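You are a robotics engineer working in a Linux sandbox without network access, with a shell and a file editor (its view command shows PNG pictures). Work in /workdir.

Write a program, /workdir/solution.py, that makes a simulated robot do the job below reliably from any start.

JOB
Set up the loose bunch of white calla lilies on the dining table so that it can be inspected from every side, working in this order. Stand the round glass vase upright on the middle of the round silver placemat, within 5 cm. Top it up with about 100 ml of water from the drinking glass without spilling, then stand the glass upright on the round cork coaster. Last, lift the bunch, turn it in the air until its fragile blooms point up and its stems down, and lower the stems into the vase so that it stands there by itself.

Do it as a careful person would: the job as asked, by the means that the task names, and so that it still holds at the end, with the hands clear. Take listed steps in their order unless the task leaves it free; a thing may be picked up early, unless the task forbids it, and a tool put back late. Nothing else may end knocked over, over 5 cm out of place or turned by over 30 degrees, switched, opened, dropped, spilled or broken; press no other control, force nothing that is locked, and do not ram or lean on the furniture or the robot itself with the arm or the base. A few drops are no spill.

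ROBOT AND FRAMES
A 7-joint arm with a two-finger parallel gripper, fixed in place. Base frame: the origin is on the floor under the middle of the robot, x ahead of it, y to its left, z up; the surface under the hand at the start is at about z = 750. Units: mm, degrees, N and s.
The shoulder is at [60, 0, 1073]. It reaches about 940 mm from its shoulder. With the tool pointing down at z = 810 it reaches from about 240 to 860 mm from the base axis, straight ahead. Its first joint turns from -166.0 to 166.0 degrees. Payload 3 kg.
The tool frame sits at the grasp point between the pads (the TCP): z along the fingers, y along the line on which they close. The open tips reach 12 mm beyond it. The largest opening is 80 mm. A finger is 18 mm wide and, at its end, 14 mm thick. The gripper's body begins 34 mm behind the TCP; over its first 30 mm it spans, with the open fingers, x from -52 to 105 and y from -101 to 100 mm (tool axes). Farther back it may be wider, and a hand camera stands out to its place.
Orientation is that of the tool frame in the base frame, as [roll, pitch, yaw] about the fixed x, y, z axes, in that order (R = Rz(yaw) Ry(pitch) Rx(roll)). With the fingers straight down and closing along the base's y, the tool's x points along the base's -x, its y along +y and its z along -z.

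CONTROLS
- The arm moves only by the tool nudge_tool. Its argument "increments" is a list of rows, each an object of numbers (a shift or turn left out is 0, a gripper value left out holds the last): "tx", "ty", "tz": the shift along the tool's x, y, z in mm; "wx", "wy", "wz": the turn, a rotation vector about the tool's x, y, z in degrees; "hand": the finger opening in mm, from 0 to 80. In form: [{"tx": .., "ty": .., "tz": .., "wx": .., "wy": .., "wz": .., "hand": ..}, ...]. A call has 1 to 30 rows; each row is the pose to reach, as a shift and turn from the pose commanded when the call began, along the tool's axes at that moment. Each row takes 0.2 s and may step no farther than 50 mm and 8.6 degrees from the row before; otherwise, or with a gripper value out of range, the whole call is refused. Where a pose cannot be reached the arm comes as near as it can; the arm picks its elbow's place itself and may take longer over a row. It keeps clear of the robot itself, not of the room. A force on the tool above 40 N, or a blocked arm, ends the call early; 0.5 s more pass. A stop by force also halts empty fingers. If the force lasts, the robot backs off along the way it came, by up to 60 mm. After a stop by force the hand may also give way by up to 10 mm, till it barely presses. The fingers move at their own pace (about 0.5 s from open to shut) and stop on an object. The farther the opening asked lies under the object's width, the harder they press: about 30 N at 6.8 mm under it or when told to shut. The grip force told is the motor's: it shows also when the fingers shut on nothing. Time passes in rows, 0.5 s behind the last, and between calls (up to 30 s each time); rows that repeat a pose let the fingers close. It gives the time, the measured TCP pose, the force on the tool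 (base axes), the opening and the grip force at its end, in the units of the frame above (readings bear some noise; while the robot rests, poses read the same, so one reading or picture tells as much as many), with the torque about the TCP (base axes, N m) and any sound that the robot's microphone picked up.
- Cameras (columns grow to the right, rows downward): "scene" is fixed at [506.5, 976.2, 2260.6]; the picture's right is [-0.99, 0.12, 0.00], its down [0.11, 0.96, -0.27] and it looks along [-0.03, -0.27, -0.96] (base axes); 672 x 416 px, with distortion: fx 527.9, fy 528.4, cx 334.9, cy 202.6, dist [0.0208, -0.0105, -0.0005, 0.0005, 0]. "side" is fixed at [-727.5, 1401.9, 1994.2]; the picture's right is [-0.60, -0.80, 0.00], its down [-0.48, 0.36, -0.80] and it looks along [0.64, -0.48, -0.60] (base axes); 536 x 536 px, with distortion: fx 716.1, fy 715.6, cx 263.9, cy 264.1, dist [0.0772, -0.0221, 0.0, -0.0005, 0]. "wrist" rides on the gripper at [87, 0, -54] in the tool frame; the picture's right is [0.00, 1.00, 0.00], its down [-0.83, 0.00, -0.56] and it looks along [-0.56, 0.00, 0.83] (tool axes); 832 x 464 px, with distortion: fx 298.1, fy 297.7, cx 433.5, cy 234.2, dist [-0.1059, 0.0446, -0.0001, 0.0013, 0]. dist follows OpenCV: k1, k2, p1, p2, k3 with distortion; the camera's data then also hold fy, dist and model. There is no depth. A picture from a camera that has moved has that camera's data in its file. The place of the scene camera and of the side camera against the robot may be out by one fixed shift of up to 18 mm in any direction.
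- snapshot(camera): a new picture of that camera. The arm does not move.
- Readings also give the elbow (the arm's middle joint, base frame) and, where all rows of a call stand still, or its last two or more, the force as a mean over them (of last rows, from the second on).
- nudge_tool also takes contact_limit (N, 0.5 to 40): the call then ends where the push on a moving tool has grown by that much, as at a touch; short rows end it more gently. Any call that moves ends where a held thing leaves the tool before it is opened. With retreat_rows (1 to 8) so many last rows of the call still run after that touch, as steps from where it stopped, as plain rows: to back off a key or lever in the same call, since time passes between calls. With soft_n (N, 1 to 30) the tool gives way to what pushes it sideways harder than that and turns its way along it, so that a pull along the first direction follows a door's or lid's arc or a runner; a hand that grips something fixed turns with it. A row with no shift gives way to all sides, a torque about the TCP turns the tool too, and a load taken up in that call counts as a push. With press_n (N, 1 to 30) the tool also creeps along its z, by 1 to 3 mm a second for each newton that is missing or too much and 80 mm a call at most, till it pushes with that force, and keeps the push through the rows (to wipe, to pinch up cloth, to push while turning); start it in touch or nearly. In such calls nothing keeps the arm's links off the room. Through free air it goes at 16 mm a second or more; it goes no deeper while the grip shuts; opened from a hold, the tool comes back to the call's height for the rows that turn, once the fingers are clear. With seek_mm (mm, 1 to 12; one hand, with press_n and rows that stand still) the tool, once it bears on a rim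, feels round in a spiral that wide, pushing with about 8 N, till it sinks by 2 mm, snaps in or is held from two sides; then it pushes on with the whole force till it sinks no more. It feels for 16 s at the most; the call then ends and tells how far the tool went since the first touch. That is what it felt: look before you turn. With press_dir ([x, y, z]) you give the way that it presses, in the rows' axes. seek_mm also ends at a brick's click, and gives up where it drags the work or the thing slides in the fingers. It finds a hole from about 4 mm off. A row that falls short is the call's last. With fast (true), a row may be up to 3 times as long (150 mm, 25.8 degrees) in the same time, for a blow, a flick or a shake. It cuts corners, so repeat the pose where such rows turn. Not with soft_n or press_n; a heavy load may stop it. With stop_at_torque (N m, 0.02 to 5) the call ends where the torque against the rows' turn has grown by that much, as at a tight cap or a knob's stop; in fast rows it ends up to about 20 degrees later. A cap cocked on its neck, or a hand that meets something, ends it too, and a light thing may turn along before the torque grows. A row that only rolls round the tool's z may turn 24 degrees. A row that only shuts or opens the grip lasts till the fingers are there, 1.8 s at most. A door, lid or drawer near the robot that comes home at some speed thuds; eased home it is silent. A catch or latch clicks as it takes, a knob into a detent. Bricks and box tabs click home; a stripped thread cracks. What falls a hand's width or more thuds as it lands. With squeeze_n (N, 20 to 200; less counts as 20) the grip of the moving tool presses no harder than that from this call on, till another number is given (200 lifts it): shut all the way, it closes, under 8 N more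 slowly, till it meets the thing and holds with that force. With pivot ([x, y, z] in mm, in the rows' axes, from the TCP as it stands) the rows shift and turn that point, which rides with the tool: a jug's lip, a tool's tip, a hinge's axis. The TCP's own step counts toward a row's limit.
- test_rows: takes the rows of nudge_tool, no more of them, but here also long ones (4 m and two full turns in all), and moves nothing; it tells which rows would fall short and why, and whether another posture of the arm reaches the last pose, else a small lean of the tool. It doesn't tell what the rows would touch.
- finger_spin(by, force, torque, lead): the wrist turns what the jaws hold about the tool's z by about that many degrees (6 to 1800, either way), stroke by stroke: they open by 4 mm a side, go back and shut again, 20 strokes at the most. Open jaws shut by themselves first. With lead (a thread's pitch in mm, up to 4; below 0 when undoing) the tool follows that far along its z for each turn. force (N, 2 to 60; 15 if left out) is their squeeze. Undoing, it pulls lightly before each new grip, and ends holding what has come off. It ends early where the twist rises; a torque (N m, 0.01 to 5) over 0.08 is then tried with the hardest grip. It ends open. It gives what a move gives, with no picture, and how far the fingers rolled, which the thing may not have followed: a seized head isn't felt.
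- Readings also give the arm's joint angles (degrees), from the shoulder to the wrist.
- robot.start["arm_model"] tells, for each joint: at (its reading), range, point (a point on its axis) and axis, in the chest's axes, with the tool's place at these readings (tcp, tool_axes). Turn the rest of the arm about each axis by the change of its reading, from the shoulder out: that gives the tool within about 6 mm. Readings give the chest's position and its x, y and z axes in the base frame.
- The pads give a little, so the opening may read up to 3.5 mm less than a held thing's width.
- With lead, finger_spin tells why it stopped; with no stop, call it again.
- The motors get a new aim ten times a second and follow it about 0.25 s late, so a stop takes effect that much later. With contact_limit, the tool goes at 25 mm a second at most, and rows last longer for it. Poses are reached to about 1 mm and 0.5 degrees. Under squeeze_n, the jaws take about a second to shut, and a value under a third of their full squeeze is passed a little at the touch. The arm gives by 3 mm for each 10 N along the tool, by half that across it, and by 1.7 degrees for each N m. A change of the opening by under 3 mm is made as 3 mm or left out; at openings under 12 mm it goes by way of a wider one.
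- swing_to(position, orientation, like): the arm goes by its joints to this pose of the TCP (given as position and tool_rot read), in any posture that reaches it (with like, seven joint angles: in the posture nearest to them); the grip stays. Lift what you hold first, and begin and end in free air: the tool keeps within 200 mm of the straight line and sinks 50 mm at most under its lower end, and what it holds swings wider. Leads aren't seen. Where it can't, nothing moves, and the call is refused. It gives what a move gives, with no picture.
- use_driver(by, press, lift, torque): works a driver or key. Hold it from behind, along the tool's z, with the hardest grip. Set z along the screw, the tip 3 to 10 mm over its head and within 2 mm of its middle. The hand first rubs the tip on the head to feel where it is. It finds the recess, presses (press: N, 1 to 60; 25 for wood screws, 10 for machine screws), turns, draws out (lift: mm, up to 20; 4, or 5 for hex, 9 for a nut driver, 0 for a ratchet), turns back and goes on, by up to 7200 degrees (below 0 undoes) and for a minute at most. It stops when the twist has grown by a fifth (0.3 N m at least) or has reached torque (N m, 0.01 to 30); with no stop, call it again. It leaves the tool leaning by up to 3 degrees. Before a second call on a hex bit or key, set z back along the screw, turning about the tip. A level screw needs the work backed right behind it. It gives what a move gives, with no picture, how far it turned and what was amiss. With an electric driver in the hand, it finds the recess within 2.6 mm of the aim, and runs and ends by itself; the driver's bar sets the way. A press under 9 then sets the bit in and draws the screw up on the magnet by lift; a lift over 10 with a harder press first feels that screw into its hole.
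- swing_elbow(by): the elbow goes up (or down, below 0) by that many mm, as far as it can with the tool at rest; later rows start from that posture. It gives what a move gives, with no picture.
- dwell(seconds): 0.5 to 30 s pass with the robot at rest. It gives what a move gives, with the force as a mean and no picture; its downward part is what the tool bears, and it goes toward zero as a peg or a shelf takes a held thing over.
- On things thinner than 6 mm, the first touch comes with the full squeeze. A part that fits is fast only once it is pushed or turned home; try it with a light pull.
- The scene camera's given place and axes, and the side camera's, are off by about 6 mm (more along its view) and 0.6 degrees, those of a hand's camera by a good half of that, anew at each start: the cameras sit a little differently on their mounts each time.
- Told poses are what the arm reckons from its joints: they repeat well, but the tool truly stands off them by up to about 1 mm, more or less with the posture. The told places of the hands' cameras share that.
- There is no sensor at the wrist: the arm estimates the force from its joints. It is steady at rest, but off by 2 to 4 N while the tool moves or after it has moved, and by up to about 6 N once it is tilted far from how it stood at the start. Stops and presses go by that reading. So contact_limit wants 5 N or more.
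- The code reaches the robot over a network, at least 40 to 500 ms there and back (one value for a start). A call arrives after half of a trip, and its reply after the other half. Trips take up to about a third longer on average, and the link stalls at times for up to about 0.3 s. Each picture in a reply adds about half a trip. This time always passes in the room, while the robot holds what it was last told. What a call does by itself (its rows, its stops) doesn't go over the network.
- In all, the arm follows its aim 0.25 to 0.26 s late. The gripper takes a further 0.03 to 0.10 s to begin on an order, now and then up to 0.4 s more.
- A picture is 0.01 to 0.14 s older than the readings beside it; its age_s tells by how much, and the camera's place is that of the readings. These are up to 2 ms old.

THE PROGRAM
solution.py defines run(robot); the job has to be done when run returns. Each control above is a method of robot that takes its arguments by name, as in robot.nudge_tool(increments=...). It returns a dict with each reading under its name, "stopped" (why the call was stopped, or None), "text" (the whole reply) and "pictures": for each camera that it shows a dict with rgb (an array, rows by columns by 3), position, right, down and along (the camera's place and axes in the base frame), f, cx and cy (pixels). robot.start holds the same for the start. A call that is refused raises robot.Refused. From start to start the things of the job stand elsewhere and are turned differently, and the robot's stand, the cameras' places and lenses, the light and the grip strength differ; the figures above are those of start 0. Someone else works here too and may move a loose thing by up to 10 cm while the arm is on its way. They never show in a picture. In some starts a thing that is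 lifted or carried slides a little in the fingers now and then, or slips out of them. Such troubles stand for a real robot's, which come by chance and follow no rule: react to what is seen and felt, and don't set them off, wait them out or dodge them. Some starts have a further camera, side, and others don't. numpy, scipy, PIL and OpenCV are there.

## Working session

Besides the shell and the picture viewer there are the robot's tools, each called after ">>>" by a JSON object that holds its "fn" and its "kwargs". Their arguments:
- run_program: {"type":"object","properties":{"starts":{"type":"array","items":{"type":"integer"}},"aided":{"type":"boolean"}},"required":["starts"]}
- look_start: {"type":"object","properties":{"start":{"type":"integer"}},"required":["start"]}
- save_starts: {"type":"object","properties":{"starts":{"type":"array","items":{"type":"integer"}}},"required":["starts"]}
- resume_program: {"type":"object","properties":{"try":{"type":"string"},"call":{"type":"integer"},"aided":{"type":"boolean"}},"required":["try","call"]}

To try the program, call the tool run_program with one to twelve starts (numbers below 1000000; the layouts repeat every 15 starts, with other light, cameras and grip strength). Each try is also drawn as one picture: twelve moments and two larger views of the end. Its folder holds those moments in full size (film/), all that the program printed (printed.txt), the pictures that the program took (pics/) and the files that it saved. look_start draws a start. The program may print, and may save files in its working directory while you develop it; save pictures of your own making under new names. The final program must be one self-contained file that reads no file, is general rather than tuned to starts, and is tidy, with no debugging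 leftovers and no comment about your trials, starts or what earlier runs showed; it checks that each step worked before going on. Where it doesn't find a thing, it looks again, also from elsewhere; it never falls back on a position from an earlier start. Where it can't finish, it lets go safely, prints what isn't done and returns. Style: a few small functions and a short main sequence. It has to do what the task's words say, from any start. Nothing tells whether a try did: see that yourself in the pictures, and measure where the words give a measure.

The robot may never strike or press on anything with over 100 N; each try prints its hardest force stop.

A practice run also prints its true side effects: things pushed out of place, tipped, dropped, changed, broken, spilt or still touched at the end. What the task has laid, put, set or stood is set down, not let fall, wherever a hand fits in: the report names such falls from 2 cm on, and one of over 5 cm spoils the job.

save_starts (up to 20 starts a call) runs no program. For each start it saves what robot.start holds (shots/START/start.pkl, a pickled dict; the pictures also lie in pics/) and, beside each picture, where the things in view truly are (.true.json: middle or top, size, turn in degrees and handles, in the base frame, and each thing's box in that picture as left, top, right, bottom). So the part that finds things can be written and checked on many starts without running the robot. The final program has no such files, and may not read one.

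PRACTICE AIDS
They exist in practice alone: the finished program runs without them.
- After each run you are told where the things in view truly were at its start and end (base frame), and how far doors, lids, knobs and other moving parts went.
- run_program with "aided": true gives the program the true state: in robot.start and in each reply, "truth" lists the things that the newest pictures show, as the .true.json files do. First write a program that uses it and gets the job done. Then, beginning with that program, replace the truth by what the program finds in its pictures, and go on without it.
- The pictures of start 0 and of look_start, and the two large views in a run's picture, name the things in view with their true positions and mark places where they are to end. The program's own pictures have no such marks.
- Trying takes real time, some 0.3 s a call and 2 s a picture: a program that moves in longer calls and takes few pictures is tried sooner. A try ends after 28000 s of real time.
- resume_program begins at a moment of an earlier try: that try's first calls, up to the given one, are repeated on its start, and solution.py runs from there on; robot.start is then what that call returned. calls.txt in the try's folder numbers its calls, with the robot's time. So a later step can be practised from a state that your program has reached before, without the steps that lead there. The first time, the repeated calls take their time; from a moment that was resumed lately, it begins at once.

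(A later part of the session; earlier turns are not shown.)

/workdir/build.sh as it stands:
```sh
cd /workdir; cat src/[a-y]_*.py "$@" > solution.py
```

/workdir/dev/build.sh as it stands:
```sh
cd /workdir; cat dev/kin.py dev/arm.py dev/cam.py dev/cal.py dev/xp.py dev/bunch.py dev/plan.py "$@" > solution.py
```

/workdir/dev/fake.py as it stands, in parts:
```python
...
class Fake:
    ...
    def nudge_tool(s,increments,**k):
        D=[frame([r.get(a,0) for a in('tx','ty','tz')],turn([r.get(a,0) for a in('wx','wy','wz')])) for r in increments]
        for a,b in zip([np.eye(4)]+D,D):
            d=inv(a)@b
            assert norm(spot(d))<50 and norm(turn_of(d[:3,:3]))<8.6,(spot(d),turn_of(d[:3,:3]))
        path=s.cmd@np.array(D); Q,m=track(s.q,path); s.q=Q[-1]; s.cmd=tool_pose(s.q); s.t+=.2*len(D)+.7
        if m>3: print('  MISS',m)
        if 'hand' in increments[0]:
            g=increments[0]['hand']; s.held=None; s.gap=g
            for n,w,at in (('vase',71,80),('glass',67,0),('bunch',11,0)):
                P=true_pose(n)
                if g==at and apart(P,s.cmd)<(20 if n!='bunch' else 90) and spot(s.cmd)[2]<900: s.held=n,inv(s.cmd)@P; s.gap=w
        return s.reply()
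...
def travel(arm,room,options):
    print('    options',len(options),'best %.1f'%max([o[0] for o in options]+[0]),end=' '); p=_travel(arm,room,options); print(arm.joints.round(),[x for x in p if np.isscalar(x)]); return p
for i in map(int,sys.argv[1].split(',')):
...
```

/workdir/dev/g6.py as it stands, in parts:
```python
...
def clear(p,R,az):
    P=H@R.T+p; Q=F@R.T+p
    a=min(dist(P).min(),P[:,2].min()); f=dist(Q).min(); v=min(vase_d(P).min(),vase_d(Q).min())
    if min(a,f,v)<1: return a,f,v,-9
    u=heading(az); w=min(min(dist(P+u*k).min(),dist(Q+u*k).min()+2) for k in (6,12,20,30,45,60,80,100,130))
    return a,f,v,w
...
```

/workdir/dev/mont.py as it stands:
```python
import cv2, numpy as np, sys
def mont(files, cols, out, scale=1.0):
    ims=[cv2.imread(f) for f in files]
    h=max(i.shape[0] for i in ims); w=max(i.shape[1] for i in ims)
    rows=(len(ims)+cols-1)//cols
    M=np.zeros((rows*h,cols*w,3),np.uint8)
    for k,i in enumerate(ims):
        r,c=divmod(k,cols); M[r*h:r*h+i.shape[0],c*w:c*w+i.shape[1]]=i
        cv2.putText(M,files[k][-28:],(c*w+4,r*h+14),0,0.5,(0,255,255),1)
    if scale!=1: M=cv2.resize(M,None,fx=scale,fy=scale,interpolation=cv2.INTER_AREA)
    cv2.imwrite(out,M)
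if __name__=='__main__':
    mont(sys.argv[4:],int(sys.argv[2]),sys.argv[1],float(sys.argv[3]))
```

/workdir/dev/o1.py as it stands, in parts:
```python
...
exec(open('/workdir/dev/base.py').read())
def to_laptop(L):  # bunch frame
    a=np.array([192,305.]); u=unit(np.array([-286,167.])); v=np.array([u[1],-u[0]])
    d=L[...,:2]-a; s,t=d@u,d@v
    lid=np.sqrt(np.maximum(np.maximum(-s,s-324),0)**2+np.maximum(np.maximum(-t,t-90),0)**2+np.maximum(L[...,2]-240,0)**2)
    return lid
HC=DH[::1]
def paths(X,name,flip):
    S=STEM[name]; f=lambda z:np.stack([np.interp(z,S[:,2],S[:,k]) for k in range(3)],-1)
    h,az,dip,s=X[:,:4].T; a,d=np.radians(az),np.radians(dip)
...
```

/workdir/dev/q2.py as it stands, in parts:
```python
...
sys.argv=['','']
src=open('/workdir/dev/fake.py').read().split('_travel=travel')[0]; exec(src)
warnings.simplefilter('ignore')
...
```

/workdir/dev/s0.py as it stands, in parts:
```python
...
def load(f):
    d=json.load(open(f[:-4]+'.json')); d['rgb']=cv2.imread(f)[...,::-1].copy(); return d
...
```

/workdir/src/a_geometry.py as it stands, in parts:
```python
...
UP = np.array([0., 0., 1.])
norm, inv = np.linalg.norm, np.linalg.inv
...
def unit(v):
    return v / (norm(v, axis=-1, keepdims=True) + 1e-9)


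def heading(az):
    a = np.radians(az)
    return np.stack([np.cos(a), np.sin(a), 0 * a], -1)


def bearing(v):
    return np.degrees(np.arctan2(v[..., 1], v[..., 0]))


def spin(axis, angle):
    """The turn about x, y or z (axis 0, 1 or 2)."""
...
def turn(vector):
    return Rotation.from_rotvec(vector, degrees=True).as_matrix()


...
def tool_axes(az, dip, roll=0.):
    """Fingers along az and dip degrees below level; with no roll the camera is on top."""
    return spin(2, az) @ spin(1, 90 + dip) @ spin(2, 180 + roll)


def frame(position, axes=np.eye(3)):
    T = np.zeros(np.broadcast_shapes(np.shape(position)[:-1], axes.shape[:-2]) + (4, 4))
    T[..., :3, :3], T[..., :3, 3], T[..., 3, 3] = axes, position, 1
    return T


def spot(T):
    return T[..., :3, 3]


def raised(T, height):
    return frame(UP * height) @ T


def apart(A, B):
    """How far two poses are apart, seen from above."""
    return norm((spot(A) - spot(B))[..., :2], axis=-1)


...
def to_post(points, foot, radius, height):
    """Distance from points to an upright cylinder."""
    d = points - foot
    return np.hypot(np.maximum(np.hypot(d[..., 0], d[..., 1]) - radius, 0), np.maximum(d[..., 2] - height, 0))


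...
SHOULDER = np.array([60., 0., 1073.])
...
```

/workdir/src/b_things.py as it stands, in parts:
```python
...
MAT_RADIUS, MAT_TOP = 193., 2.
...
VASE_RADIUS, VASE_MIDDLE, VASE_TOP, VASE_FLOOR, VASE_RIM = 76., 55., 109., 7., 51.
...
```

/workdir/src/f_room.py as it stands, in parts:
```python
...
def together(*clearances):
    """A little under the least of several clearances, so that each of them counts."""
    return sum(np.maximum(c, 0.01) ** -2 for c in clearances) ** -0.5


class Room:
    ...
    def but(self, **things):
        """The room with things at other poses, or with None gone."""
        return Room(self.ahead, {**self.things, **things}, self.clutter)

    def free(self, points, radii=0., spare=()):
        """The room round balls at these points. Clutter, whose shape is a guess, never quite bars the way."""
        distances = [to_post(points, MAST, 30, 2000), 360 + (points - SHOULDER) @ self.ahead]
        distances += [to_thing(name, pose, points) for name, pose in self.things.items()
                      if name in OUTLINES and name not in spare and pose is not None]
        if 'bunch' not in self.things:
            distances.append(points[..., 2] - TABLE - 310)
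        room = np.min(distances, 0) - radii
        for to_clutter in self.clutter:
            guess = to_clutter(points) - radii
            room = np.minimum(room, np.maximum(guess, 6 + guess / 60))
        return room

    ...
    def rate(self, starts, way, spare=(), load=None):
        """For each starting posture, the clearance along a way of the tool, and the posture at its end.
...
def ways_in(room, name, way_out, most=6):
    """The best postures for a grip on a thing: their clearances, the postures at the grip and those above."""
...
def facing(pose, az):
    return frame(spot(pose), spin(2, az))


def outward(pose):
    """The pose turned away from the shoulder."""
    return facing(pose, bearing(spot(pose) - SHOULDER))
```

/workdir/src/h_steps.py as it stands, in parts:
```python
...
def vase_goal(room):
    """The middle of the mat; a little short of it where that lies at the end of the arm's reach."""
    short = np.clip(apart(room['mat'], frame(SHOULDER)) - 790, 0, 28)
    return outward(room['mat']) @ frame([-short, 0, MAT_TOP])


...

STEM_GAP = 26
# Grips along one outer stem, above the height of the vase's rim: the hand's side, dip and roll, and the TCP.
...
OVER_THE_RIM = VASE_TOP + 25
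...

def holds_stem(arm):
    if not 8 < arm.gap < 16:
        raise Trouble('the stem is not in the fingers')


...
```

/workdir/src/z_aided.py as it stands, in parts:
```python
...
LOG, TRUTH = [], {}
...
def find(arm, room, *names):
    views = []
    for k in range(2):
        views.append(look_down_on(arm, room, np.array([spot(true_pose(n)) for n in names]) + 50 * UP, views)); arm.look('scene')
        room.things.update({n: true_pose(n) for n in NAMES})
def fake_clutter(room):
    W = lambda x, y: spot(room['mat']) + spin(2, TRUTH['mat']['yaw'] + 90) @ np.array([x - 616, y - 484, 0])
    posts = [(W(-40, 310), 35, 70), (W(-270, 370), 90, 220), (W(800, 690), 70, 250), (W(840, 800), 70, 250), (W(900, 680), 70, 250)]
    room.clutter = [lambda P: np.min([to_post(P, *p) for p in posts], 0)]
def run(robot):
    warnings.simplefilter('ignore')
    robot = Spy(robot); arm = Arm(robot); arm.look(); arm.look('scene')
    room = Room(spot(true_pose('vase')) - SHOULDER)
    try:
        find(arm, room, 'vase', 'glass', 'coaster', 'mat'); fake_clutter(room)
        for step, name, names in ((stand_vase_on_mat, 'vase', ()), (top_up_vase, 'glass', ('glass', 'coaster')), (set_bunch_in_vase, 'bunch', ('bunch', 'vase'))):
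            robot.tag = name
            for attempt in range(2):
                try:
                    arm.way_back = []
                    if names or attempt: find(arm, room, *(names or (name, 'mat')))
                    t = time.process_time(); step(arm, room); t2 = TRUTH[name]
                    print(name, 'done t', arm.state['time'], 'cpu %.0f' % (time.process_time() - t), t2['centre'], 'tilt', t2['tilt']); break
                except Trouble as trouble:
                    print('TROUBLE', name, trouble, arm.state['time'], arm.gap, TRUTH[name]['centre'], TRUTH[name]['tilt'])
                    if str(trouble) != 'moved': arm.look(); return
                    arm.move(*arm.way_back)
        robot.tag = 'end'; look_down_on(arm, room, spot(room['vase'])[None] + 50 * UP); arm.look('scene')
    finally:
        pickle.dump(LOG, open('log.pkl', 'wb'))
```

```bash
cd /workdir; export OMP_NUM_THREADS=1 OPENBLAS_NUM_THREADS=1; python3 - <<'EOF'
import re
t=open('src/h_steps.py').read()
a=t.index('STEM_GAP = 26'); b=t.index('def holds_stem')
t=t[:a]+'''STEM_GAP, OVER_THE_RIM = 26, VASE_TOP + 25
# The bunch can be held, above the height of the vase's rim, by the bare part of either of two outer stems.
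# For each grip, in the bunch's axes: the room between hand and blooms; the hand's side, dip and roll; the TCP;
# and the way out from under the blooms, as shifts and turns.
UNDER_THE_BLOOMS = [[22, 10, -5, 0, -4, -5], [50, 19, -8, -1, -8, -12], [94, 18, -8, -1, -16, -13], [160, 15, 38, -4, -18, -20]]
STEM_GRIPS = [
    (12, [18, -14, 21], [47, 39.5, 122], UNDER_THE_BLOOMS),
    (6, [15, -14, 23], [47, 39.5, 122], UNDER_THE_BLOOMS),
    (3, [12, -14, 25], [47, 39.5, 122], UNDER_THE_BLOOMS),
    (12, [76, -14, 19], [-14.5, 52, 122], [[0, 21, 1, 3, 2, 5], [-7, 41, 13, 3, 3, 22], [-9, 58, 15, 8, 3, 34], [-37, 101, 59, 14, 3, 37]]),
    (12, [88, -3, -165], [-15.5, 52, 123], [[-3, 31, 6, 2, -3, 2], [-5, 53, 8, 6, -8, 9], [-16, 64, 8, 12, -10, 17], [-26, 98, 30, 12, -15, 20]]),
    (5, [26, -3, -163], [47, 40.5, 123], [[22, 10, -1, 3, -9, -5], [54, 21, -2, 6, -17, -7], [86, 22, 0, 10, -23, -6], [150, 22, 41, 10, -25, -11]]),
    (4, [44, -6, -179], [46, 42, 122], [[21, 23, 1, 5, -4, 2], [46, 36, 2, 11, -12, 3], [65, 37, 1, 17, -13, 6], [88, 40, 41, 29, -13, -3]]),
    (4, [127, -6, 171], [-17.5, 49, 123], [[-22, 35, 6, 4, 0, -1], [-37, 58, 11, 7, -2, 0], [-39, 70, 16, 8, -7, -1], [-66, 108, 45, 7, -9, 0]])]


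def stem_way_out(angles, tcp, steps):
    """The tool's poses in the bunch's frame, from the grip outward."""
    axes = tool_axes(angles[0] + 180, *angles[1:])
    way = [frame(np.add(tcp, step[:3]), turn(step[3:]) @ axes) for step in [[0] * 6] + steps]
    return np.array(way + [raised(way[-1], 200)])


def plan_bunch(room):
    """Ways to take the bunch by a stem and to seat it in the vase, turned so that its blooms are clear."""
    options, bunch = [], room['bunch']
    for at_blooms, *grip in STEM_GRIPS:
        way = stem_way_out(*grip)
        coming, at_grip, above = ways_in(room, 'bunch', bunch @ way)
        for az in range(0, 360, 10) if len(coming) else ():
            goal = raised(facing(room['vase'], az), VASE_FLOOR)
            carry = [bunch, raised(bunch, OVER_THE_RIM), raised(goal, OVER_THE_RIM - VASE_FLOOR), goal]
            going, there = room.rate(at_grip, carry @ way[0], spare=['vase'], load=('bunch', way[0]))
            leaving = room.but(bunch=goal).rate(there, goal @ way, spare=['bunch'])[0] if going.max() > 1 else going
            options += [(c, q, (way, az)) for c, q in zip(2 * together(at_blooms, coming, going, leaving), above)]
        if any(option[0] > 7 for option in options):
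            break
    return options


'''+t[b:]
t=t.replace('if not 8 < arm.gap < 16','if not 8 < arm.gap < 10.6')
t=t.replace('''    """The middle of the mat; a little short of it where that lies at the end of the arm's reach."""
    short = np.clip(apart(room['mat'], frame(SHOULDER)) - 790, 0, 28)
    return outward(room['mat']) @ frame([-short, 0, MAT_TOP])''','''    """Near the middle of the mat: a little away from the bunch, to leave room for the wrist, or just within reach."""
    middle = spot(room['mat'])
    shift = SHOULDER - middle if apart(room['mat'], frame(SHOULDER)) > 790 else middle - spot(room['bunch'])
    return outward(frame(middle + 25 * heading(bearing(shift)) + UP * MAT_TOP))''')
open('src/h_steps.py','w').write(t)
t=open('src/f_room.py').read()
t=t.replace("np.maximum(guess, 6 + guess / 60))","np.maximum(guess, 10 * np.exp(np.minimum(guess - 10, 0) / 30)))")
open('src/f_room.py','w').write(t)
t=open('src/z_aided.py').read()
a=t.index('def fake_clutter'); b=t.index('def run(robot)')
t=t[:a]+'''def to_laptop(L):
    a=np.array([192,305.]); u=unit(np.array([-286,167.])); v=np.array([u[1],-u[0]]); d=L[...,:2]-a; s,t=d@u,d@v
    out=np.stack([np.maximum(-s,s-331),np.maximum(-t,t-60),L[...,2]-240]); return np.where(out.max(0)<0,out.max(0)*4,norm(np.maximum(out,0),axis=0))
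def fake_clutter(room):
    R = spin(2, TRUTH['mat']['yaw'] + 90); W = lambda x, y: spot(room['mat']) + R @ np.array([x - 616, y - 484, 0])
    posts = [(W(-40, 310), 35, 70), (W(-270, 370), 90, 220)]
    room.clutter = [lambda P: np.min([to_post(P, *p) for p in posts] + [to_laptop((P - W(398, 829)) @ R @ spin(2, -90)) - 15], 0)]
'''+t[b:]
t=t.replace("                    t = time.process_time(); step(arm, room)","                    if name == 'bunch': find(arm, room, 'bunch')\n                    t = time.process_time(); step(arm, room)") if False else t
open('src/z_aided.py','w').write(t)
t=open('dev/fake.py').read().replace("('bunch',11,0)","('bunch',9.3,0)").replace("[x for x in p if np.isscalar(x)]); return p","[x for x in p if np.isscalar(x)], (bearing(-p[0][0][:3,2]).round(),p[0][0][2,0].round(1)) if np.shape(p[0])==(6,4,4) else ''); return p")
open('dev/fake.py','w').write(t)
EOF
sh build.sh src/z_aided.py; python3 dev/fake.py 0,1,2,3,4,5,6,7 > /tmp/a.txt 2>&1 & python3 dev/fake.py 8,9,10,11,12,13,14 > /tmp/b.txt 2>&1; wait; cat /tmp/a.txt /tmp/b.txt | grep -v "glass done\|vase done\|calls"
```

```text
== start 0
    options 101 best 32.0 [ 77.  -4. -13. 130.  -1.  54. -29.] [] 
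    options 5 best 12.4 [ 58.  14. -21. 121.  28. 122.  15.] [195, 105, 0] 
    options 144 best 8.8 [ 61.  18.  -9. 109. 128.  48.  69.] [260] (np.float64(18.0), np.float64(0.9))
bunch done t 173 cpu 1 [np.float64(632.0), np.float64(476.0), 903.0] tilt 0
== start 1
    options 93 best 20.5 [ 67.   1.   3. 125.  -0.  54. -60.] [] 
    options 5 best 12.4 [ 90.  27.   2. 103. -48. 116. -35.] [315, 375, 0] 
    options 108 best 8.7 [ 52.  20.   8. 104. 133.  39.  62.] [260] (np.float64(18.0), np.float64(0.9))
bunch done t 166 cpu 1 [np.float64(582.0), np.float64(526.0), 903.0] tilt 0
== start 2
    options 86 best 30.4 [ 97. -11. -23. 137.  -5.  53.   4.] [] 
    options 5 best 12.3 [ 74.  10. -18. 128.  58. 104.  33.] [180, 75, 40] 
    options 216 best 8.8 [ 11.  15.  53. 118. 138.  36.  49.] [260] (np.float64(18.0), np.float64(0.9))
bunch done t 173 cpu 1 [np.float64(532.0), np.float64(476.0), 903.0] tilt 0
== start 3
    options 101 best 21.7 [ 77.  -4. -13. 130.  -1.  54. -29.] [] 
    options 5 best 12.2 [ 87.  29.   0.  99. -38. 122. -30.] [300, 375, 0] 
    options 144 best 8.8 [ 61.  18.  -9. 109. 128.  48.  69.] [260] (np.float64(18.0), np.float64(0.9))
bunch done t 165 cpu 1 [np.float64(632.0), np.float64(476.0), 903.0] tilt 0
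== start 4
    options 86 best 24.9 [ 70. -10.   3. 137.   1.  53.  30.] [] 
    options 5 best 12.4 [ 53.   0. -26. 141.  56. 100.  32.] [150, 75, 40] 
    options 216 best 8.8 [ 11.  15.  53. 118. 138.  36.  49.] [260] (np.float64(18.0), np.float64(0.9))
bunch done t 167 cpu 1 [np.float64(532.0), np.float64(476.0), 903.0] tilt 0
== start 5
    options 140 best 22.6 [  8. -22. -28. 146. -12.  54. -50.] [] 
    options 5 best 12.0 [-15.  11.  24. 126. -41. 115. -24.] [225, 270, 0] 
    options 216 best 8.8 [-111.   11.   79.  128.  133.   40.   52.] [170] (np.float64(18.0), np.float64(0.9))
bunch done t 162 cpu 1 [np.float64(476.0), np.float64(-482.0), 903.0] tilt 0
== start 6
    options 92 best 31.8 [ 91.  -7. -22. 134.  -3.  53. -27.] [] 
    options 5 best 12.3 [ 69.  -8. -60. 146.  50.  97.  34.] [135, 75, 40] 
    options 216 best 8.8 [ 32.  15.  26. 113. 131.  41.  59.] [260] (np.float64(18.0), np.float64(0.9))
bunch done t 167 cpu 1 [np.float64(582.0), np.float64(476.0), 903.0] tilt 0
== start 7
    options 86 best 31.1 [ 97. -11. -23. 137.  -5.  53.   4.] [] 
    options 5 best 12.3 [ 82.  10. -29. 128.  43. 114.  24.] [195, 75, 40] 
    options 216 best 8.8 [ 11.  15.  53. 118. 138.  36.  49.] [260] (np.float64(18.0), np.float64(0.9))
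bunch done t 171 cpu 1 [np.float64(532.0), np.float64(476.0), 903.0] tilt 0
== start 8
    options 92 best 31.5 [-26.  44. 103. 130. -46.  69.   4.] [] 
    options 5 best 12.3 [ 82.  17.   5. 117. -37. 117. -25.] [300, 375, 0] 
    options 216 best 8.8 [ 32.  15.  26. 113. 131.  41.  59.] [260] (np.float64(18.0), np.float64(0.9))
bunch done t 171 cpu 1 [np.float64(582.0), np.float64(476.0), 903.0] tilt 0
== start 9
    options 92 best 20.0 [ 91.  -7. -22. 134.  -3.  53.  33.] [] 
    options 5 best 12.3 [ 56.  10. -33. 129.  58. 107.  31.] [150, 75, 40] 
    options 216 best 8.8 [ 32.  15.  26. 113. 131.  41.  59.] [260] (np.float64(18.0), np.float64(0.9))
bunch done t 167 cpu 1 [np.float64(582.0), np.float64(476.0), 903.0] tilt 0
== start 10
    options 140 best 27.1 [-12. -19.  -7. 146.  -3.  53.   2.] [] 
    options 5 best 12.2 [  5.  13.  -4. 123. -32. 117. -23.] [210, 270, 0] 
    options 216 best 8.8 [-111.   11.   79.  128.  133.   40.   52.] [170] (np.float64(18.0), np.float64(0.9))
bunch done t 164 cpu 1 [np.float64(476.0), np.float64(-482.0), 903.0] tilt 0
== start 11
    options 101 best 30.5 [ 77.  -4. -13. 130.  -1.  54.   1.] [] 
    options 5 best 12.4 [ 53.  15. -44. 126.  61. 110.  31.] [135, 75, 40] 
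    options 144 best 8.8 [ 61.  18.  -9. 109. 128.  48.  69.] [260] (np.float64(18.0), np.float64(0.9))
bunch done t 168 cpu 1 [np.float64(632.0), np.float64(476.0), 903.0] tilt 0
== start 12
    options 141 best 6.1 [-20.  22.  37. 102. -16.  55.  10.] [] 
    options 5 best 7.6 [ -2.  35.  -3.  89. 137.  29.  37.] [15, 90, 0] 
    options 252 best 6.8 [  57.   30.   17.   90.  -56.  133. -188.] [90] (np.float64(88.0), np.float64(-1.0))
bunch done t 177 cpu 1 [np.float64(744.0), np.float64(439.0), 903.0] tilt 0
== start 13
    options 92 best 24.8 [ 65.  -7.   3. 134.   0.  53.  -0.] [] 
    options 5 best 12.2 [ 65.  11. -16. 127.  64. 100.  36.] [165, 75, 40] 
    options 216 best 8.8 [ 32.  15.  26. 113. 131.  41.  59.] [260] (np.float64(18.0), np.float64(0.9))
bunch done t 167 cpu 1 [np.float64(582.0), np.float64(476.0), 903.0] tilt 0
== start 14
    options 82 best 15.3 [ 49. -13.  29. 139.   8.  53.  24.] [] 
    options 5 best 12.2 [ 61.  34.  50. 104. -46. 133. -13.] [315, 360, 0] 
    options 180 best 8.8 [ 12.  10.  55. 122. 145.  37.  46.] [260] (np.float64(18.0), np.float64(0.9))
bunch done t 170 cpu 1 [np.float64(482.0), np.float64(476.0), 903.0] tilt 0
```

>>> {"fn": "run_program", "kwargs": {"starts": [1,2,10,12,13,14], "aided": true}}

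```text
start 1: the program ran to its end; ended at 201 s after 110 calls; force stops 0; side effects: none; picture: runs/029_start1/film.png
truly, at the start (base frame, mm): glass vase middle [260.0, 550.0, 805.0], turned -90.0 degrees; round placemat middle [566.0, 534.0, 751.0], turned -90.0 degrees; drinking glass middle [262.0, 411.0, 805.0], turned 7.0 degrees; cork coaster middle [93.0, 424.0, 753.0], turned 134.0 degrees; calla lily bunch middle [349.0, 892.0, 903.0], turned -90.0 degrees; glass vase top [260.0, 550.0, 757.0], turned -90.0 degrees
truly, at the end (base frame, mm): glass vase middle [580.0, 513.0, 806.0], turned -116.0 degrees; round placemat middle [566.0, 534.0, 751.0], turned -90.0 degrees; drinking glass middle [93.0, 425.0, 811.0], turned 22.0 degrees; cork coaster middle [93.0, 424.0, 753.0], turned 134.0 degrees; calla lily bunch middle [578.0, 528.0, 911.0], turned -94.0 degrees; glass vase top [580.0, 513.0, 759.0], turned -116.0 degrees; escape key middle [756.0, 664.0, 766.0], slid to -0.0 (shut 0.0, open 2.0); grave key middle [771.0, 656.0, 766.0], slid to -0.0 (shut 0.0, open 2.0); tab key middle [790.0, 650.0, 766.0], slid to -0.0 (shut 0.0, open 2.0); dim key middle [766.0, 682.0, 765.0], slid to -0.0 (shut 0.0, open 2.0); caps lock key middle [808.0, 643.0, 766.0], slid to -0.0 (shut 0.0, open 2.0)
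truly, parts that move: dial turns from 0 (shut) to 355 (open) degrees: 0 at the start, 0 to 0 on the way, 0 at the end; escape key slides from 0 (shut) to 2 (open) mm: -0 at the start, -0 to -0 on the way, -0 at the end; grave key slides from 0 (shut) to 2 (open) mm: -0 at the start, -0 to -0 on the way, -0 at the end; dim key slides from 0 (shut) to 2 (open) mm: -0 at the start, -0 to -0 on the way, -0 at the end; tab key slides from 0 (shut) to 2 (open) mm: -0 at the start, -0 to -0 on the way, -0 at the end; 1 key slides from 0 (shut) to 2 (open) mm: -0 at the start, -0 to -0 on the way, -0 at the end; caps lock key slides from 0 (shut) to 2 (open) mm: -0 at the start, -0 to -0 on the way, -0 at the end; bright key slides from 0 (shut) to 2 (open) mm: -0 at the start, -0 to -0 on the way, -0 at the end
  swing off [-12.  -0.  12.   0.  -1.  -0.   1.]
vase done t 39.8 cpu 0 [580.0, 514.0, 806.0] tilt 0
  swing off [ 8.  0. -8. -0.  0.  0. -1.]
glass done t 124.1 cpu 10 [93.0, 425.0, 811.0] tilt 0
bunch done t 196.6 cpu 1 [578.0, 528.0, 911.0] tilt 0

start 2: the program ran to its end; ended at 183 s after 112 calls; force stops 0; side effects: none; picture: runs/029_start2/film.png
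truly, at the start (base frame, mm): glass vase middle [210.0, 500.0, 805.0], turned -90.0 degrees; round placemat middle [516.0, 484.0, 751.0], turned -90.0 degrees; drinking glass middle [44.0, 427.0, 805.0], turned -70.0 degrees; cork coaster middle [120.0, 286.0, 753.0], turned -64.0 degrees; calla lily bunch middle [299.0, 842.0, 903.0], turned -90.0 degrees; glass vase top [210.0, 500.0, 757.0], turned -90.0 degrees
truly, at the end (base frame, mm): glass vase middle [529.0, 463.0, 806.0], turned -119.0 degrees; round placemat middle [516.0, 484.0, 751.0], turned -90.0 degrees; drinking glass middle [123.0, 284.0, 811.0], turned -92.0 degrees; cork coaster middle [119.0, 286.0, 753.0], turned -64.0 degrees; calla lily bunch middle [528.0, 477.0, 912.0], turned -94.0 degrees; glass vase top [529.0, 464.0, 759.0], turned -119.0 degrees; laptop lid middle [721.0, 755.0, 872.0], turned to 101.5 degrees (shut 0.0, open 105.0); escape key middle [707.0, 614.0, 766.0], slid to -0.0 (shut 0.0, open 2.0); grave key middle [721.0, 605.0, 766.0], slid to -0.0 (shut 0.0, open 2.0); dim key middle [716.0, 631.0, 765.0], slid to -0.0 (shut 0.0, open 2.0); 1 key middle [731.0, 622.0, 765.0], slid to -0.0 (shut 0.0, open 2.0); tab key middle [740.0, 600.0, 766.0], slid to -0.0 (shut 0.0, open 2.0); bright key middle [726.0, 649.0, 765.0], slid to -0.0 (shut 0.0, open 2.0); 2 key middle [740.0, 639.0, 765.0], slid to -0.0 (shut 0.0, open 2.0); mute key middle [736.0, 666.0, 765.0], slid to -0.0 (shut 0.0, open 2.0); caps lock key middle [758.0, 593.0, 766.0], slid to -0.0 (shut 0.0, open 2.0)
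truly, parts that move: dial turns from 0 (shut) to 355 (open) degrees: 0 at the start, 0 to 0 on the way, 0 at the end; escape key slides from 0 (shut) to 2 (open) mm: -0 at the start, -0 to -0 on the way, -0 at the end; grave key slides from 0 (shut) to 2 (open) mm: -0 at the start, -0 to -0 on the way, -0 at the end; tab key slides from 0 (shut) to 2 (open) mm: -0 at the start, -0 to -0 on the way, -0 at the end; dim key slides from 0 (shut) to 2 (open) mm: -0 at the start, -0 to -0 on the way, -0 at the end; 1 key slides from 0 (shut) to 2 (open) mm: -0 at the start, -0 to -0 on the way, -0 at the end; caps lock key slides from 0 (shut) to 2 (open) mm: -0 at the start, -0 to -0 on the way, -0 at the end; bright key slides from 0 (shut) to 2 (open) mm: -0 at the start, -0 to -0 on the way, -0 at the end
  swing off [-6.  0.  6. -0.  1.  0. -0.]
vase done t 36.8 cpu 0 [529.0, 464.0, 806.0] tilt 0
glass done t 112.5 cpu 8 [123.0, 284.0, 811.0] tilt 0
bunch done t 176.7 cpu 1 [528.0, 477.0, 912.0] tilt 0
  swing off [-13.  -0.  13.  -0.   0.   0.  -0.]

start 10: the program ran to its end; ended at 184 s after 111 calls; force stops 0; side effects: none; picture: runs/029_start10/film.png
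truly, at the start (base frame, mm): glass vase middle [500.0, -160.0, 805.0], turned 180.0 degrees; round placemat middle [484.0, -466.0, 751.0], turned -180.0 degrees; drinking glass middle [326.0, -155.0, 805.0], turned 18.0 degrees; cork coaster middle [388.0, 12.0, 753.0], turned -42.0 degrees; calla lily bunch middle [842.0, -249.0, 903.0], turned 180.0 degrees; glass vase top [500.0, -160.0, 757.0], turned 180.0 degrees; dial middle [310.0, 190.0, 798.0], turned to 0.0 degrees (shut 0.0, open 355.0)
truly, at the end (base frame, mm): glass vase middle [463.0, -480.0, 806.0], turned 150.0 degrees; round placemat middle [484.0, -466.0, 751.0], turned 180.0 degrees; drinking glass middle [391.0, 10.0, 811.0], turned 6.0 degrees; cork coaster middle [388.0, 12.0, 753.0], turned -42.0 degrees; calla lily bunch middle [476.0, -473.0, 912.0], turned 175.0 degrees; glass vase top [463.0, -480.0, 759.0], turned 150.0 degrees; laptop lid middle [755.0, -671.0, 872.0], turned to 101.5 degrees (shut 0.0, open 105.0); escape key middle [614.0, -656.0, 766.0], slid to -0.0 (shut 0.0, open 2.0); grave key middle [606.0, -671.0, 766.0], slid to -0.0 (shut 0.0, open 2.0); dim key middle [632.0, -666.0, 765.0], slid to -0.0 (shut 0.0, open 2.0); 1 key middle [622.0, -680.0, 765.0], slid to -0.0 (shut 0.0, open 2.0); tab key middle [600.0, -690.0, 766.0], slid to -0.0 (shut 0.0, open 2.0); bright key middle [649.0, -676.0, 765.0], slid to -0.0 (shut 0.0, open 2.0); caps lock key middle [593.0, -708.0, 766.0], slid to -0.0 (shut 0.0, open 2.0); 2 key middle [639.0, -690.0, 765.0], slid to -0.0 (shut 0.0, open 2.0); Q key middle [621.0, -702.0, 765.0], slid to -0.0 (shut 0.0, open 2.0)
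truly, parts that move: dial turns from 0 (shut) to 355 (open) degrees: 0 at the start, 0 to 0 on the way, 0 at the end; escape key slides from 0 (shut) to 2 (open) mm: -0 at the start, -0 to -0 on the way, -0 at the end; grave key slides from 0 (shut) to 2 (open) mm: -0 at the start, -0 to -0 on the way, -0 at the end; tab key slides from 0 (shut) to 2 (open) mm: -0 at the start, -0 to -0 on the way, -0 at the end; dim key slides from 0 (shut) to 2 (open) mm: -0 at the start, -0 to -0 on the way, -0 at the end; 1 key slides from 0 (shut) to 2 (open) mm: -0 at the start, -0 to -0 on the way, -0 at the end; caps lock key slides from 0 (shut) to 2 (open) mm: -0 at the start, -0 to -0 on the way, -0 at the end; bright key slides from 0 (shut) to 2 (open) mm: -0 at the start, -0 to -0 on the way, -0 at the end
vase done t 36.7 cpu 0 [463.0, -480.0, 806.0] tilt 0
glass done t 114.5 cpu 9 [391.0, 10.0, 811.0] tilt 0
  swing off [ 11.  -0. -12.   0.   0.   1.   0.]
bunch done t 177.8 cpu 1 [476.0, -473.0, 912.0] tilt 4

start 12: the program ran to its end; ended at 209 s after 121 calls; force stops 0; side effects: none; picture: runs/029_start12/film.png
truly, at the start (base frame, mm): glass vase middle [750.0, 160.0, 805.0], turned 0.0 degrees; round placemat middle [766.0, 466.0, 751.0], turned 0.0 degrees; drinking glass middle [944.0, -27.0, 805.0], turned 171.0 degrees; cork coaster middle [828.0, -59.0, 753.0], turned -165.0 degrees; calla lily bunch middle [408.0, 249.0, 903.0], turned 0.0 degrees; glass vase top [750.0, 160.0, 757.0], turned 0.0 degrees; microphone head middle [320.0, -350.0, 892.0], turned to 0.0 degrees (shut 0.0, open 60.0); clicker next button middle [330.0, -200.0, 768.0], slid to -0.0 (shut 0.0, open 2.0); clicker back button middle [306.0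, -200.0, 768.0], slid to -0.0 (shut 0.0, open 2.0); USB stick middle [400.0, -200.0, 754.0], turned 0.0 degrees; slide clicker middle [300.0, -200.0, 759.0], turned 0.0 degrees; notebook middle [570.0, -190.0, 756.0], turned -80.0 degrees; desk microphone middle [320.0, -350.0, 813.0], turned 0.0 degrees; microphone mute button middle [286.0, -370.0, 767.0], slid to -0.0 (shut 0.0, open 2.0)
truly, at the end (base frame, mm): glass vase middle [745.0, 454.0, 806.0], turned 26.0 degrees; round placemat middle [766.0, 466.0, 751.0], turned 0.0 degrees; drinking glass middle [831.0, -60.0, 811.0], turned -159.0 degrees; cork coaster middle [828.0, -59.0, 753.0], turned -165.0 degrees; calla lily bunch middle [412.0, 201.0, 843.0], turned 4.0 degrees; glass vase top [745.0, 454.0, 759.0], turned 26.0 degrees; laptop lid middle [495.0, 671.0, 872.0], turned to 101.5 degrees (shut 0.0, open 105.0); escape key middle [636.0, 656.0, 766.0], slid to -0.0 (shut 0.0, open 2.0); dim key middle [618.0, 666.0, 765.0], slid to -0.0 (shut 0.0, open 2.0); grave key middle [644.0, 671.0, 766.0], slid to -0.0 (shut 0.0, open 2.0); 1 key middle [628.0, 680.0, 765.0], slid to -0.0 (shut 0.0, open 2.0); bright key middle [601.0, 676.0, 765.0], slid to -0.0 (shut 0.0, open 2.0); tab key middle [650.0, 690.0, 766.0], slid to -0.0 (shut 0.0, open 2.0); 2 key middle [611.0, 690.0, 765.0], slid to -0.0 (shut 0.0, open 2.0); mute key middle [584.0, 686.0, 765.0], slid to -0.0 (shut 0.0, open 2.0); Q key middle [629.0, 702.0, 765.0], slid to -0.0 (shut 0.0, open 2.0)
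truly, parts that move: microphone head turns from 0 (shut) to 60 (open) degrees: 0 at the start, 0 to 0 on the way, 0 at the end; clicker next button slides from 0 (shut) to 2 (open) mm: -0 at the start, -0 to -0 on the way, -0 at the end; clicker back button slides from 0 (shut) to 2 (open) mm: -0 at the start, -0 to -0 on the way, -0 at the end; microphone mute button slides from 0 (shut) to 2 (open) mm: -0 at the start, -0 to -0 on the way, -0 at the end; dial turns from 0 (shut) to 355 (open) degrees: 0 at the start, 0 to 0 on the way, 0 at the end; escape key slides from 0 (shut) to 2 (open) mm: -0 at the start, -0 to -0 on the way, -0 at the end; grave key slides from 0 (shut) to 2 (open) mm: -0 at the start, -0 to -0 on the way, -0 at the end; dim key slides from 0 (shut) to 2 (open) mm: -0 at the start, -0 to -0 on the way, -0 at the end
vase done t 45.4 cpu 1 [745.0, 454.0, 806.0] tilt 0
glass done t 140.4 cpu 10 [831.0, -60.0, 811.0] tilt 0
  swing off [-7.  0.  7.  0. -0.  0.  0.]
  swing off [-10.   0.  10.  -0.  -0.   0.  -0.]
  MOVED bunch [ 45.01265799 -64.18101776   0.        ] yaw 8.0 t 167.5 tcp [380. 399. 903.]
TROUBLE bunch moved 167.5 26.4 [453.0, 183.0, 850.0] 64
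  swing off [-11.   0.  11.  -0.  -0.   0.   0.]
  MOVED bunch [  8.00834379 -27.22740719   0.        ] yaw 6.0 t 196.5 tcp [438. 263. 881.]
TROUBLE bunch moved 196.5 27.1 [461.0, 154.0, 848.0] 65
  swing off [ 10.   0. -10.  -0.   1.   0.  -0.]

start 13: the program ran to its end; ended at 193 s after 110 calls; force stops 0; side effects: none; picture: runs/029_start13/film.png
truly, at the start (base frame, mm): glass vase middle [260.0, 500.0, 805.0], turned -90.0 degrees; round placemat middle [566.0, 484.0, 751.0], turned -90.0 degrees; drinking glass middle [114.0, 465.0, 805.0], turned 114.0 degrees; cork coaster middle [148.0, 284.0, 753.0], turned -136.0 degrees; calla lily bunch middle [349.0, 842.0, 903.0], turned -90.0 degrees
truly, at the end (base frame, mm): glass vase middle [580.0, 461.0, 806.0], turned -115.0 degrees; round placemat middle [566.0, 484.0, 751.0], turned -90.0 degrees; drinking glass middle [139.0, 288.0, 811.0], turned 99.0 degrees; cork coaster middle [148.0, 284.0, 753.0], turned -136.0 degrees; calla lily bunch middle [558.0, 479.0, 912.0], turned -90.0 degrees; glass vase top [580.0, 461.0, 759.0], turned -115.0 degrees; escape key middle [757.0, 614.0, 766.0], slid to -0.0 (shut 0.0, open 2.0); grave key middle [771.0, 605.0, 766.0], slid to -0.0 (shut 0.0, open 2.0); tab key middle [790.0, 600.0, 766.0], slid to -0.0 (shut 0.0, open 2.0); caps lock key middle [808.0, 593.0, 766.0], slid to -0.0 (shut 0.0, open 2.0); laptop lid middle [771.0, 755.0, 872.0], turned to 101.5 degrees (shut 0.0, open 105.0); 1 key middle [781.0, 622.0, 765.0], slid to -0.0 (shut 0.0, open 2.0); control key middle [839.0, 570.0, 766.0], slid to -0.0 (shut 0.0, open 2.0); dim key middle [766.0, 631.0, 765.0], slid to -0.0 (shut 0.0, open 2.0); left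 shift key middle [827.0, 588.0, 765.0], slid to -0.0 (shut 0.0, open 2.0); Q key middle [802.0, 621.0, 765.0], slid to -0.0 (shut 0.0, open 2.0)
truly, parts that move: dial turns from 0 (shut) to 355 (open) degrees: 0 at the start, 0 to 0 on the way, 0 at the end; escape key slides from 0 (shut) to 2 (open) mm: -0 at the start, -0 to -0 on the way, -0 at the end; grave key slides from 0 (shut) to 2 (open) mm: -0 at the start, -0 to -0 on the way, -0 at the end; dim key slides from 0 (shut) to 2 (open) mm: -0 at the start, -0 to -0 on the way, -0 at the end; tab key slides from 0 (shut) to 2 (open) mm: -0 at the start, -0 to -0 on the way, -0 at the end; 1 key slides from 0 (shut) to 2 (open) mm: -0 at the start, -0 to -0 on the way, -0 at the end; caps lock key slides from 0 (shut) to 2 (open) mm: -0 at the start, -0 to -0 on the way, -0 at the end; bright key slides from 0 (shut) to 2 (open) mm: -0 at the start, -0 to -0 on the way, -0 at the end
vase done t 38.6 cpu 0 [580.0, 463.0, 806.0] tilt 0
  swing off [-7. -0.  7.  0. -1. -0.  1.]
glass done t 121.1 cpu 9 [139.0, 288.0, 811.0] tilt 0
bunch done t 189.3 cpu 1 [558.0, 479.0, 912.0] tilt 12
  swing off [-12.   0.  12.  -0.  -1.  -0.   0.]

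start 14: the program crashed; ended at 87 s after 46 calls; force stops 0; side effects: placemat was pushed out of place; water glass is still touched; picture: runs/029_start14/film.png
truly, at the start (base frame, mm): glass vase middle [160.0, 500.0, 805.0], turned -90.0 degrees; round placemat middle [466.0, 484.0, 751.0], turned -90.0 degrees; drinking glass middle [151.0, 372.0, 805.0], turned -176.0 degrees; cork coaster middle [29.0, 334.0, 753.0], turned 156.0 degrees; calla lily bunch middle [249.0, 842.0, 903.0], turned -90.0 degrees; glass vase top [160.0, 500.0, 757.0], turned -90.0 degrees
truly, at the end (base frame, mm): glass vase middle [530.0, 485.0, 806.0], turned -126.0 degrees; round placemat middle [519.0, 507.0, 751.0], turned -95.0 degrees; drinking glass middle [129.0, 412.0, 810.0], turned -174.0 degrees; cork coaster middle [29.0, 334.0, 753.0], turned 156.0 degrees; calla lily bunch middle [249.0, 842.0, 903.0], turned -90.0 degrees; glass vase top [530.0, 485.0, 759.0], turned -126.0 degrees; pen middle [-170.0, 535.0, 755.0], turned 12.0 degrees; mobile phone middle [-200.0, 425.0, 754.0], turned -159.0 degrees; dial middle [-190.0, 310.0, 798.0], turned to 0.0 degrees (shut 0.0, open 355.0); kitchen timer middle [-190.0, 310.0, 767.0], turned 180.0 degrees; notebook middle [-190.0, 680.0, 756.0], turned -170.0 degrees
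truly, parts that move: dial turns from 0 (shut) to 355 (open) degrees: 0 at the start, 0 to 0 on the way, 0 at the end; escape key slides from 0 (shut) to 2 (open) mm: -0 at the start, -0 to -0 on the way, -0 at the end; grave key slides from 0 (shut) to 2 (open) mm: -0 at the start, -0 to -0 on the way, -0 at the end; tab key slides from 0 (shut) to 2 (open) mm: -0 at the start, -0 to -0 on the way, -0 at the end; dim key slides from 0 (shut) to 2 (open) mm: -0 at the start, -0 to -0 on the way, -0 at the end; 1 key slides from 0 (shut) to 2 (open) mm: -0 at the start, -0 to -0 on the way, -0 at the end; caps lock key slides from 0 (shut) to 2 (open) mm: -0 at the start, -0 to -0 on the way, -0 at the end; bright key slides from 0 (shut) to 2 (open) mm: -0 at the start, -0 to -0 on the way, -0 at the end
vase done t 44.7 cpu 0 [479.0, 463.0, 806.0] tilt 0
  MOVED vase [51. 22.  0.] in glass t 82.4 tcp [330. 463. 826.] from [479.0, 463.0, 806.0] yaw -121.0 -126.0
  MOVED mat [53. 23.  0.] in glass t 82.4 tcp [330. 463. 826.] from [466.0, 484.0, 751.0] yaw -90.0 -95.0
  MOVED vase [51. 22.  0.] yaw -126.0 t 82.4 tcp [330. 463. 826.]
TROUBLE glass moved 82.4 67.3 [326.0, 462.0, 812.0] 23
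Traceback (most recent call last):
  File "solution.py", line 903, in run
    t = time.process_time(); step(arm, room); t2 = TRUTH[name]
                             ~~~~^^^^^^^^^^^
  File "solution.py", line 753, in top_up_vase
    check(arm, room, 'vase')
    ~~~~~^^^^^^^^^^^^^^^^^^^
  File "solution.py", line 876, in check
    print('  MOVED', name, spot(T) - spot(room[name]), 'yaw', TRUTH[name]['yaw'], 't', arm.state['time'], 'tcp', spot(arm.pose).round()); raise Trouble('moved')
                                                                                                                                          ^^^^^^^^^^^^^^^^^^^^^^
<run_path>.Trouble: moved

During handling of the above exception, another exception occurred:

Traceback (most recent call last):
  File "solution.py", line 908, in run
    arm.move(*arm.way_back)
    ~~~~~~~~^^^^^^^^^^^^^^^
  File "solution.py", line 407, in move
    raise Trouble(stopped or 'the hand fell short')
<run_path>.Trouble: the hand fell short
```

```bash
cd /workdir; ls runs/029_start14/pics | tr '\n' ' '; tail -22 runs/029_start14/calls.txt | cut -c1-200; python3 - <<'EOF'
import pickle
L=pickle.load(open('runs/029_start14/log.pkl','rb'))
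for e in L[-7:]:
    t=e['truth']; print(e['time'],e['camera'],e['p'],e['rot'],e['gap'],t['glass']['centre'],t['glass']['tilt'],t['mat']['centre'])
EOF
python3 dev/mont.py dev/m.png 2 1 $(ls runs/029_start14/pics/*.png | tail -2) runs/029_start14/film/*0{8,9}*.png 2>&1 | tail -1; ls runs/029_start14/film
```

```text
000_scene.json 000_scene.png 000_side.json 000_side.png 000_wrist.json 000_wrist.png 001_wrist.json 001_wrist.png 002_scene.json 002_scene.png 005_wrist.json 005_wrist.png 006_scene.json 006_scene.png 008_wrist.json 008_wrist.png 009_scene.json 009_scene.png 014_wrist.json 014_wrist.png 016_wrist.json 016_wrist.png 032_wrist.json 032_wrist.png 033_scene.json 033_scene.png 035_wrist.json 035_wrist.png 036_scene.json 036_scene.png 042_wrist.json 042_wrist.png 045_wrist.json 045_wrist.png 047_wrist.json 047_wrist.png 051_wrist.json 051_wrist.png 055_wrist.json 055_wrist.png 25 46.7 s swing_to
26 47.1 s snapshot
27 47.7 s snapshot
28 49.6 s swing_to
29 50.0 s snapshot
30 50.5 s snapshot
31 52.4 s nudge_tool
32 61.3 s swing_to
33 63.1 s swing_to
34 64.1 s nudge_tool
35 64.5 s snapshot
36 67.3 s nudge_tool
37 67.7 s snapshot
38 69.7 s nudge_tool
39 70.0 s snapshot
40 73.8 s nudge_tool
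41 75.5 s nudge_tool
42 76.0 s snapshot
43 77.4 s nudge_tool
44 82.4 s nudge_tool
45 82.8 s snapshot
46 86.3 s nudge_tool
49.6 wrist [-71.8, 389.3, 1049.0] [169.0, -26.0, -80.0] 45.3 [151.0, 372.0, 805.0] 0 [466.0, 484.0, 751.0]
49.6 scene [-71.8, 389.3, 1049.0] [169.0, -26.0, -80.0] 45.3 [151.0, 372.0, 805.0] 0 [466.0, 484.0, 751.0]
64.1 wrist [94.3, 428.6, 1025.0] [179.8, -78.4, -44.4] 80.0 [151.0, 372.0, 805.0] 0 [466.0, 484.0, 751.0]
67.3 wrist [94.3, 428.7, 881.2] [179.6, -78.0, -44.7] 80.0 [151.0, 372.0, 805.0] 0 [466.0, 484.0, 751.0]
69.7 wrist [108.7, 414.8, 817.4] [179.7, -78.1, -44.9] 80.0 [151.0, 372.0, 805.0] 0 [466.0, 484.0, 751.0]
75.5 wrist [148.1, 375.3, 805.8] [-177.9, -78.0, -47.2] 66.1 [151.0, 372.0, 805.0] 0 [466.0, 484.0, 751.0]
82.4 wrist [330.2, 463.1, 826.0] [178.6, -76.3, 1.6] 67.3 [326.0, 462.0, 812.0] 23 [519.0, 507.0, 751.0]
00_0s.png
01_1s.png
02_9s.png
03_16s.png
04_27s.png
05_35s.png
06_47s.png
07_48s.png
08_61s.png
09_67s.png
10_82s.png
11_87s.png
```

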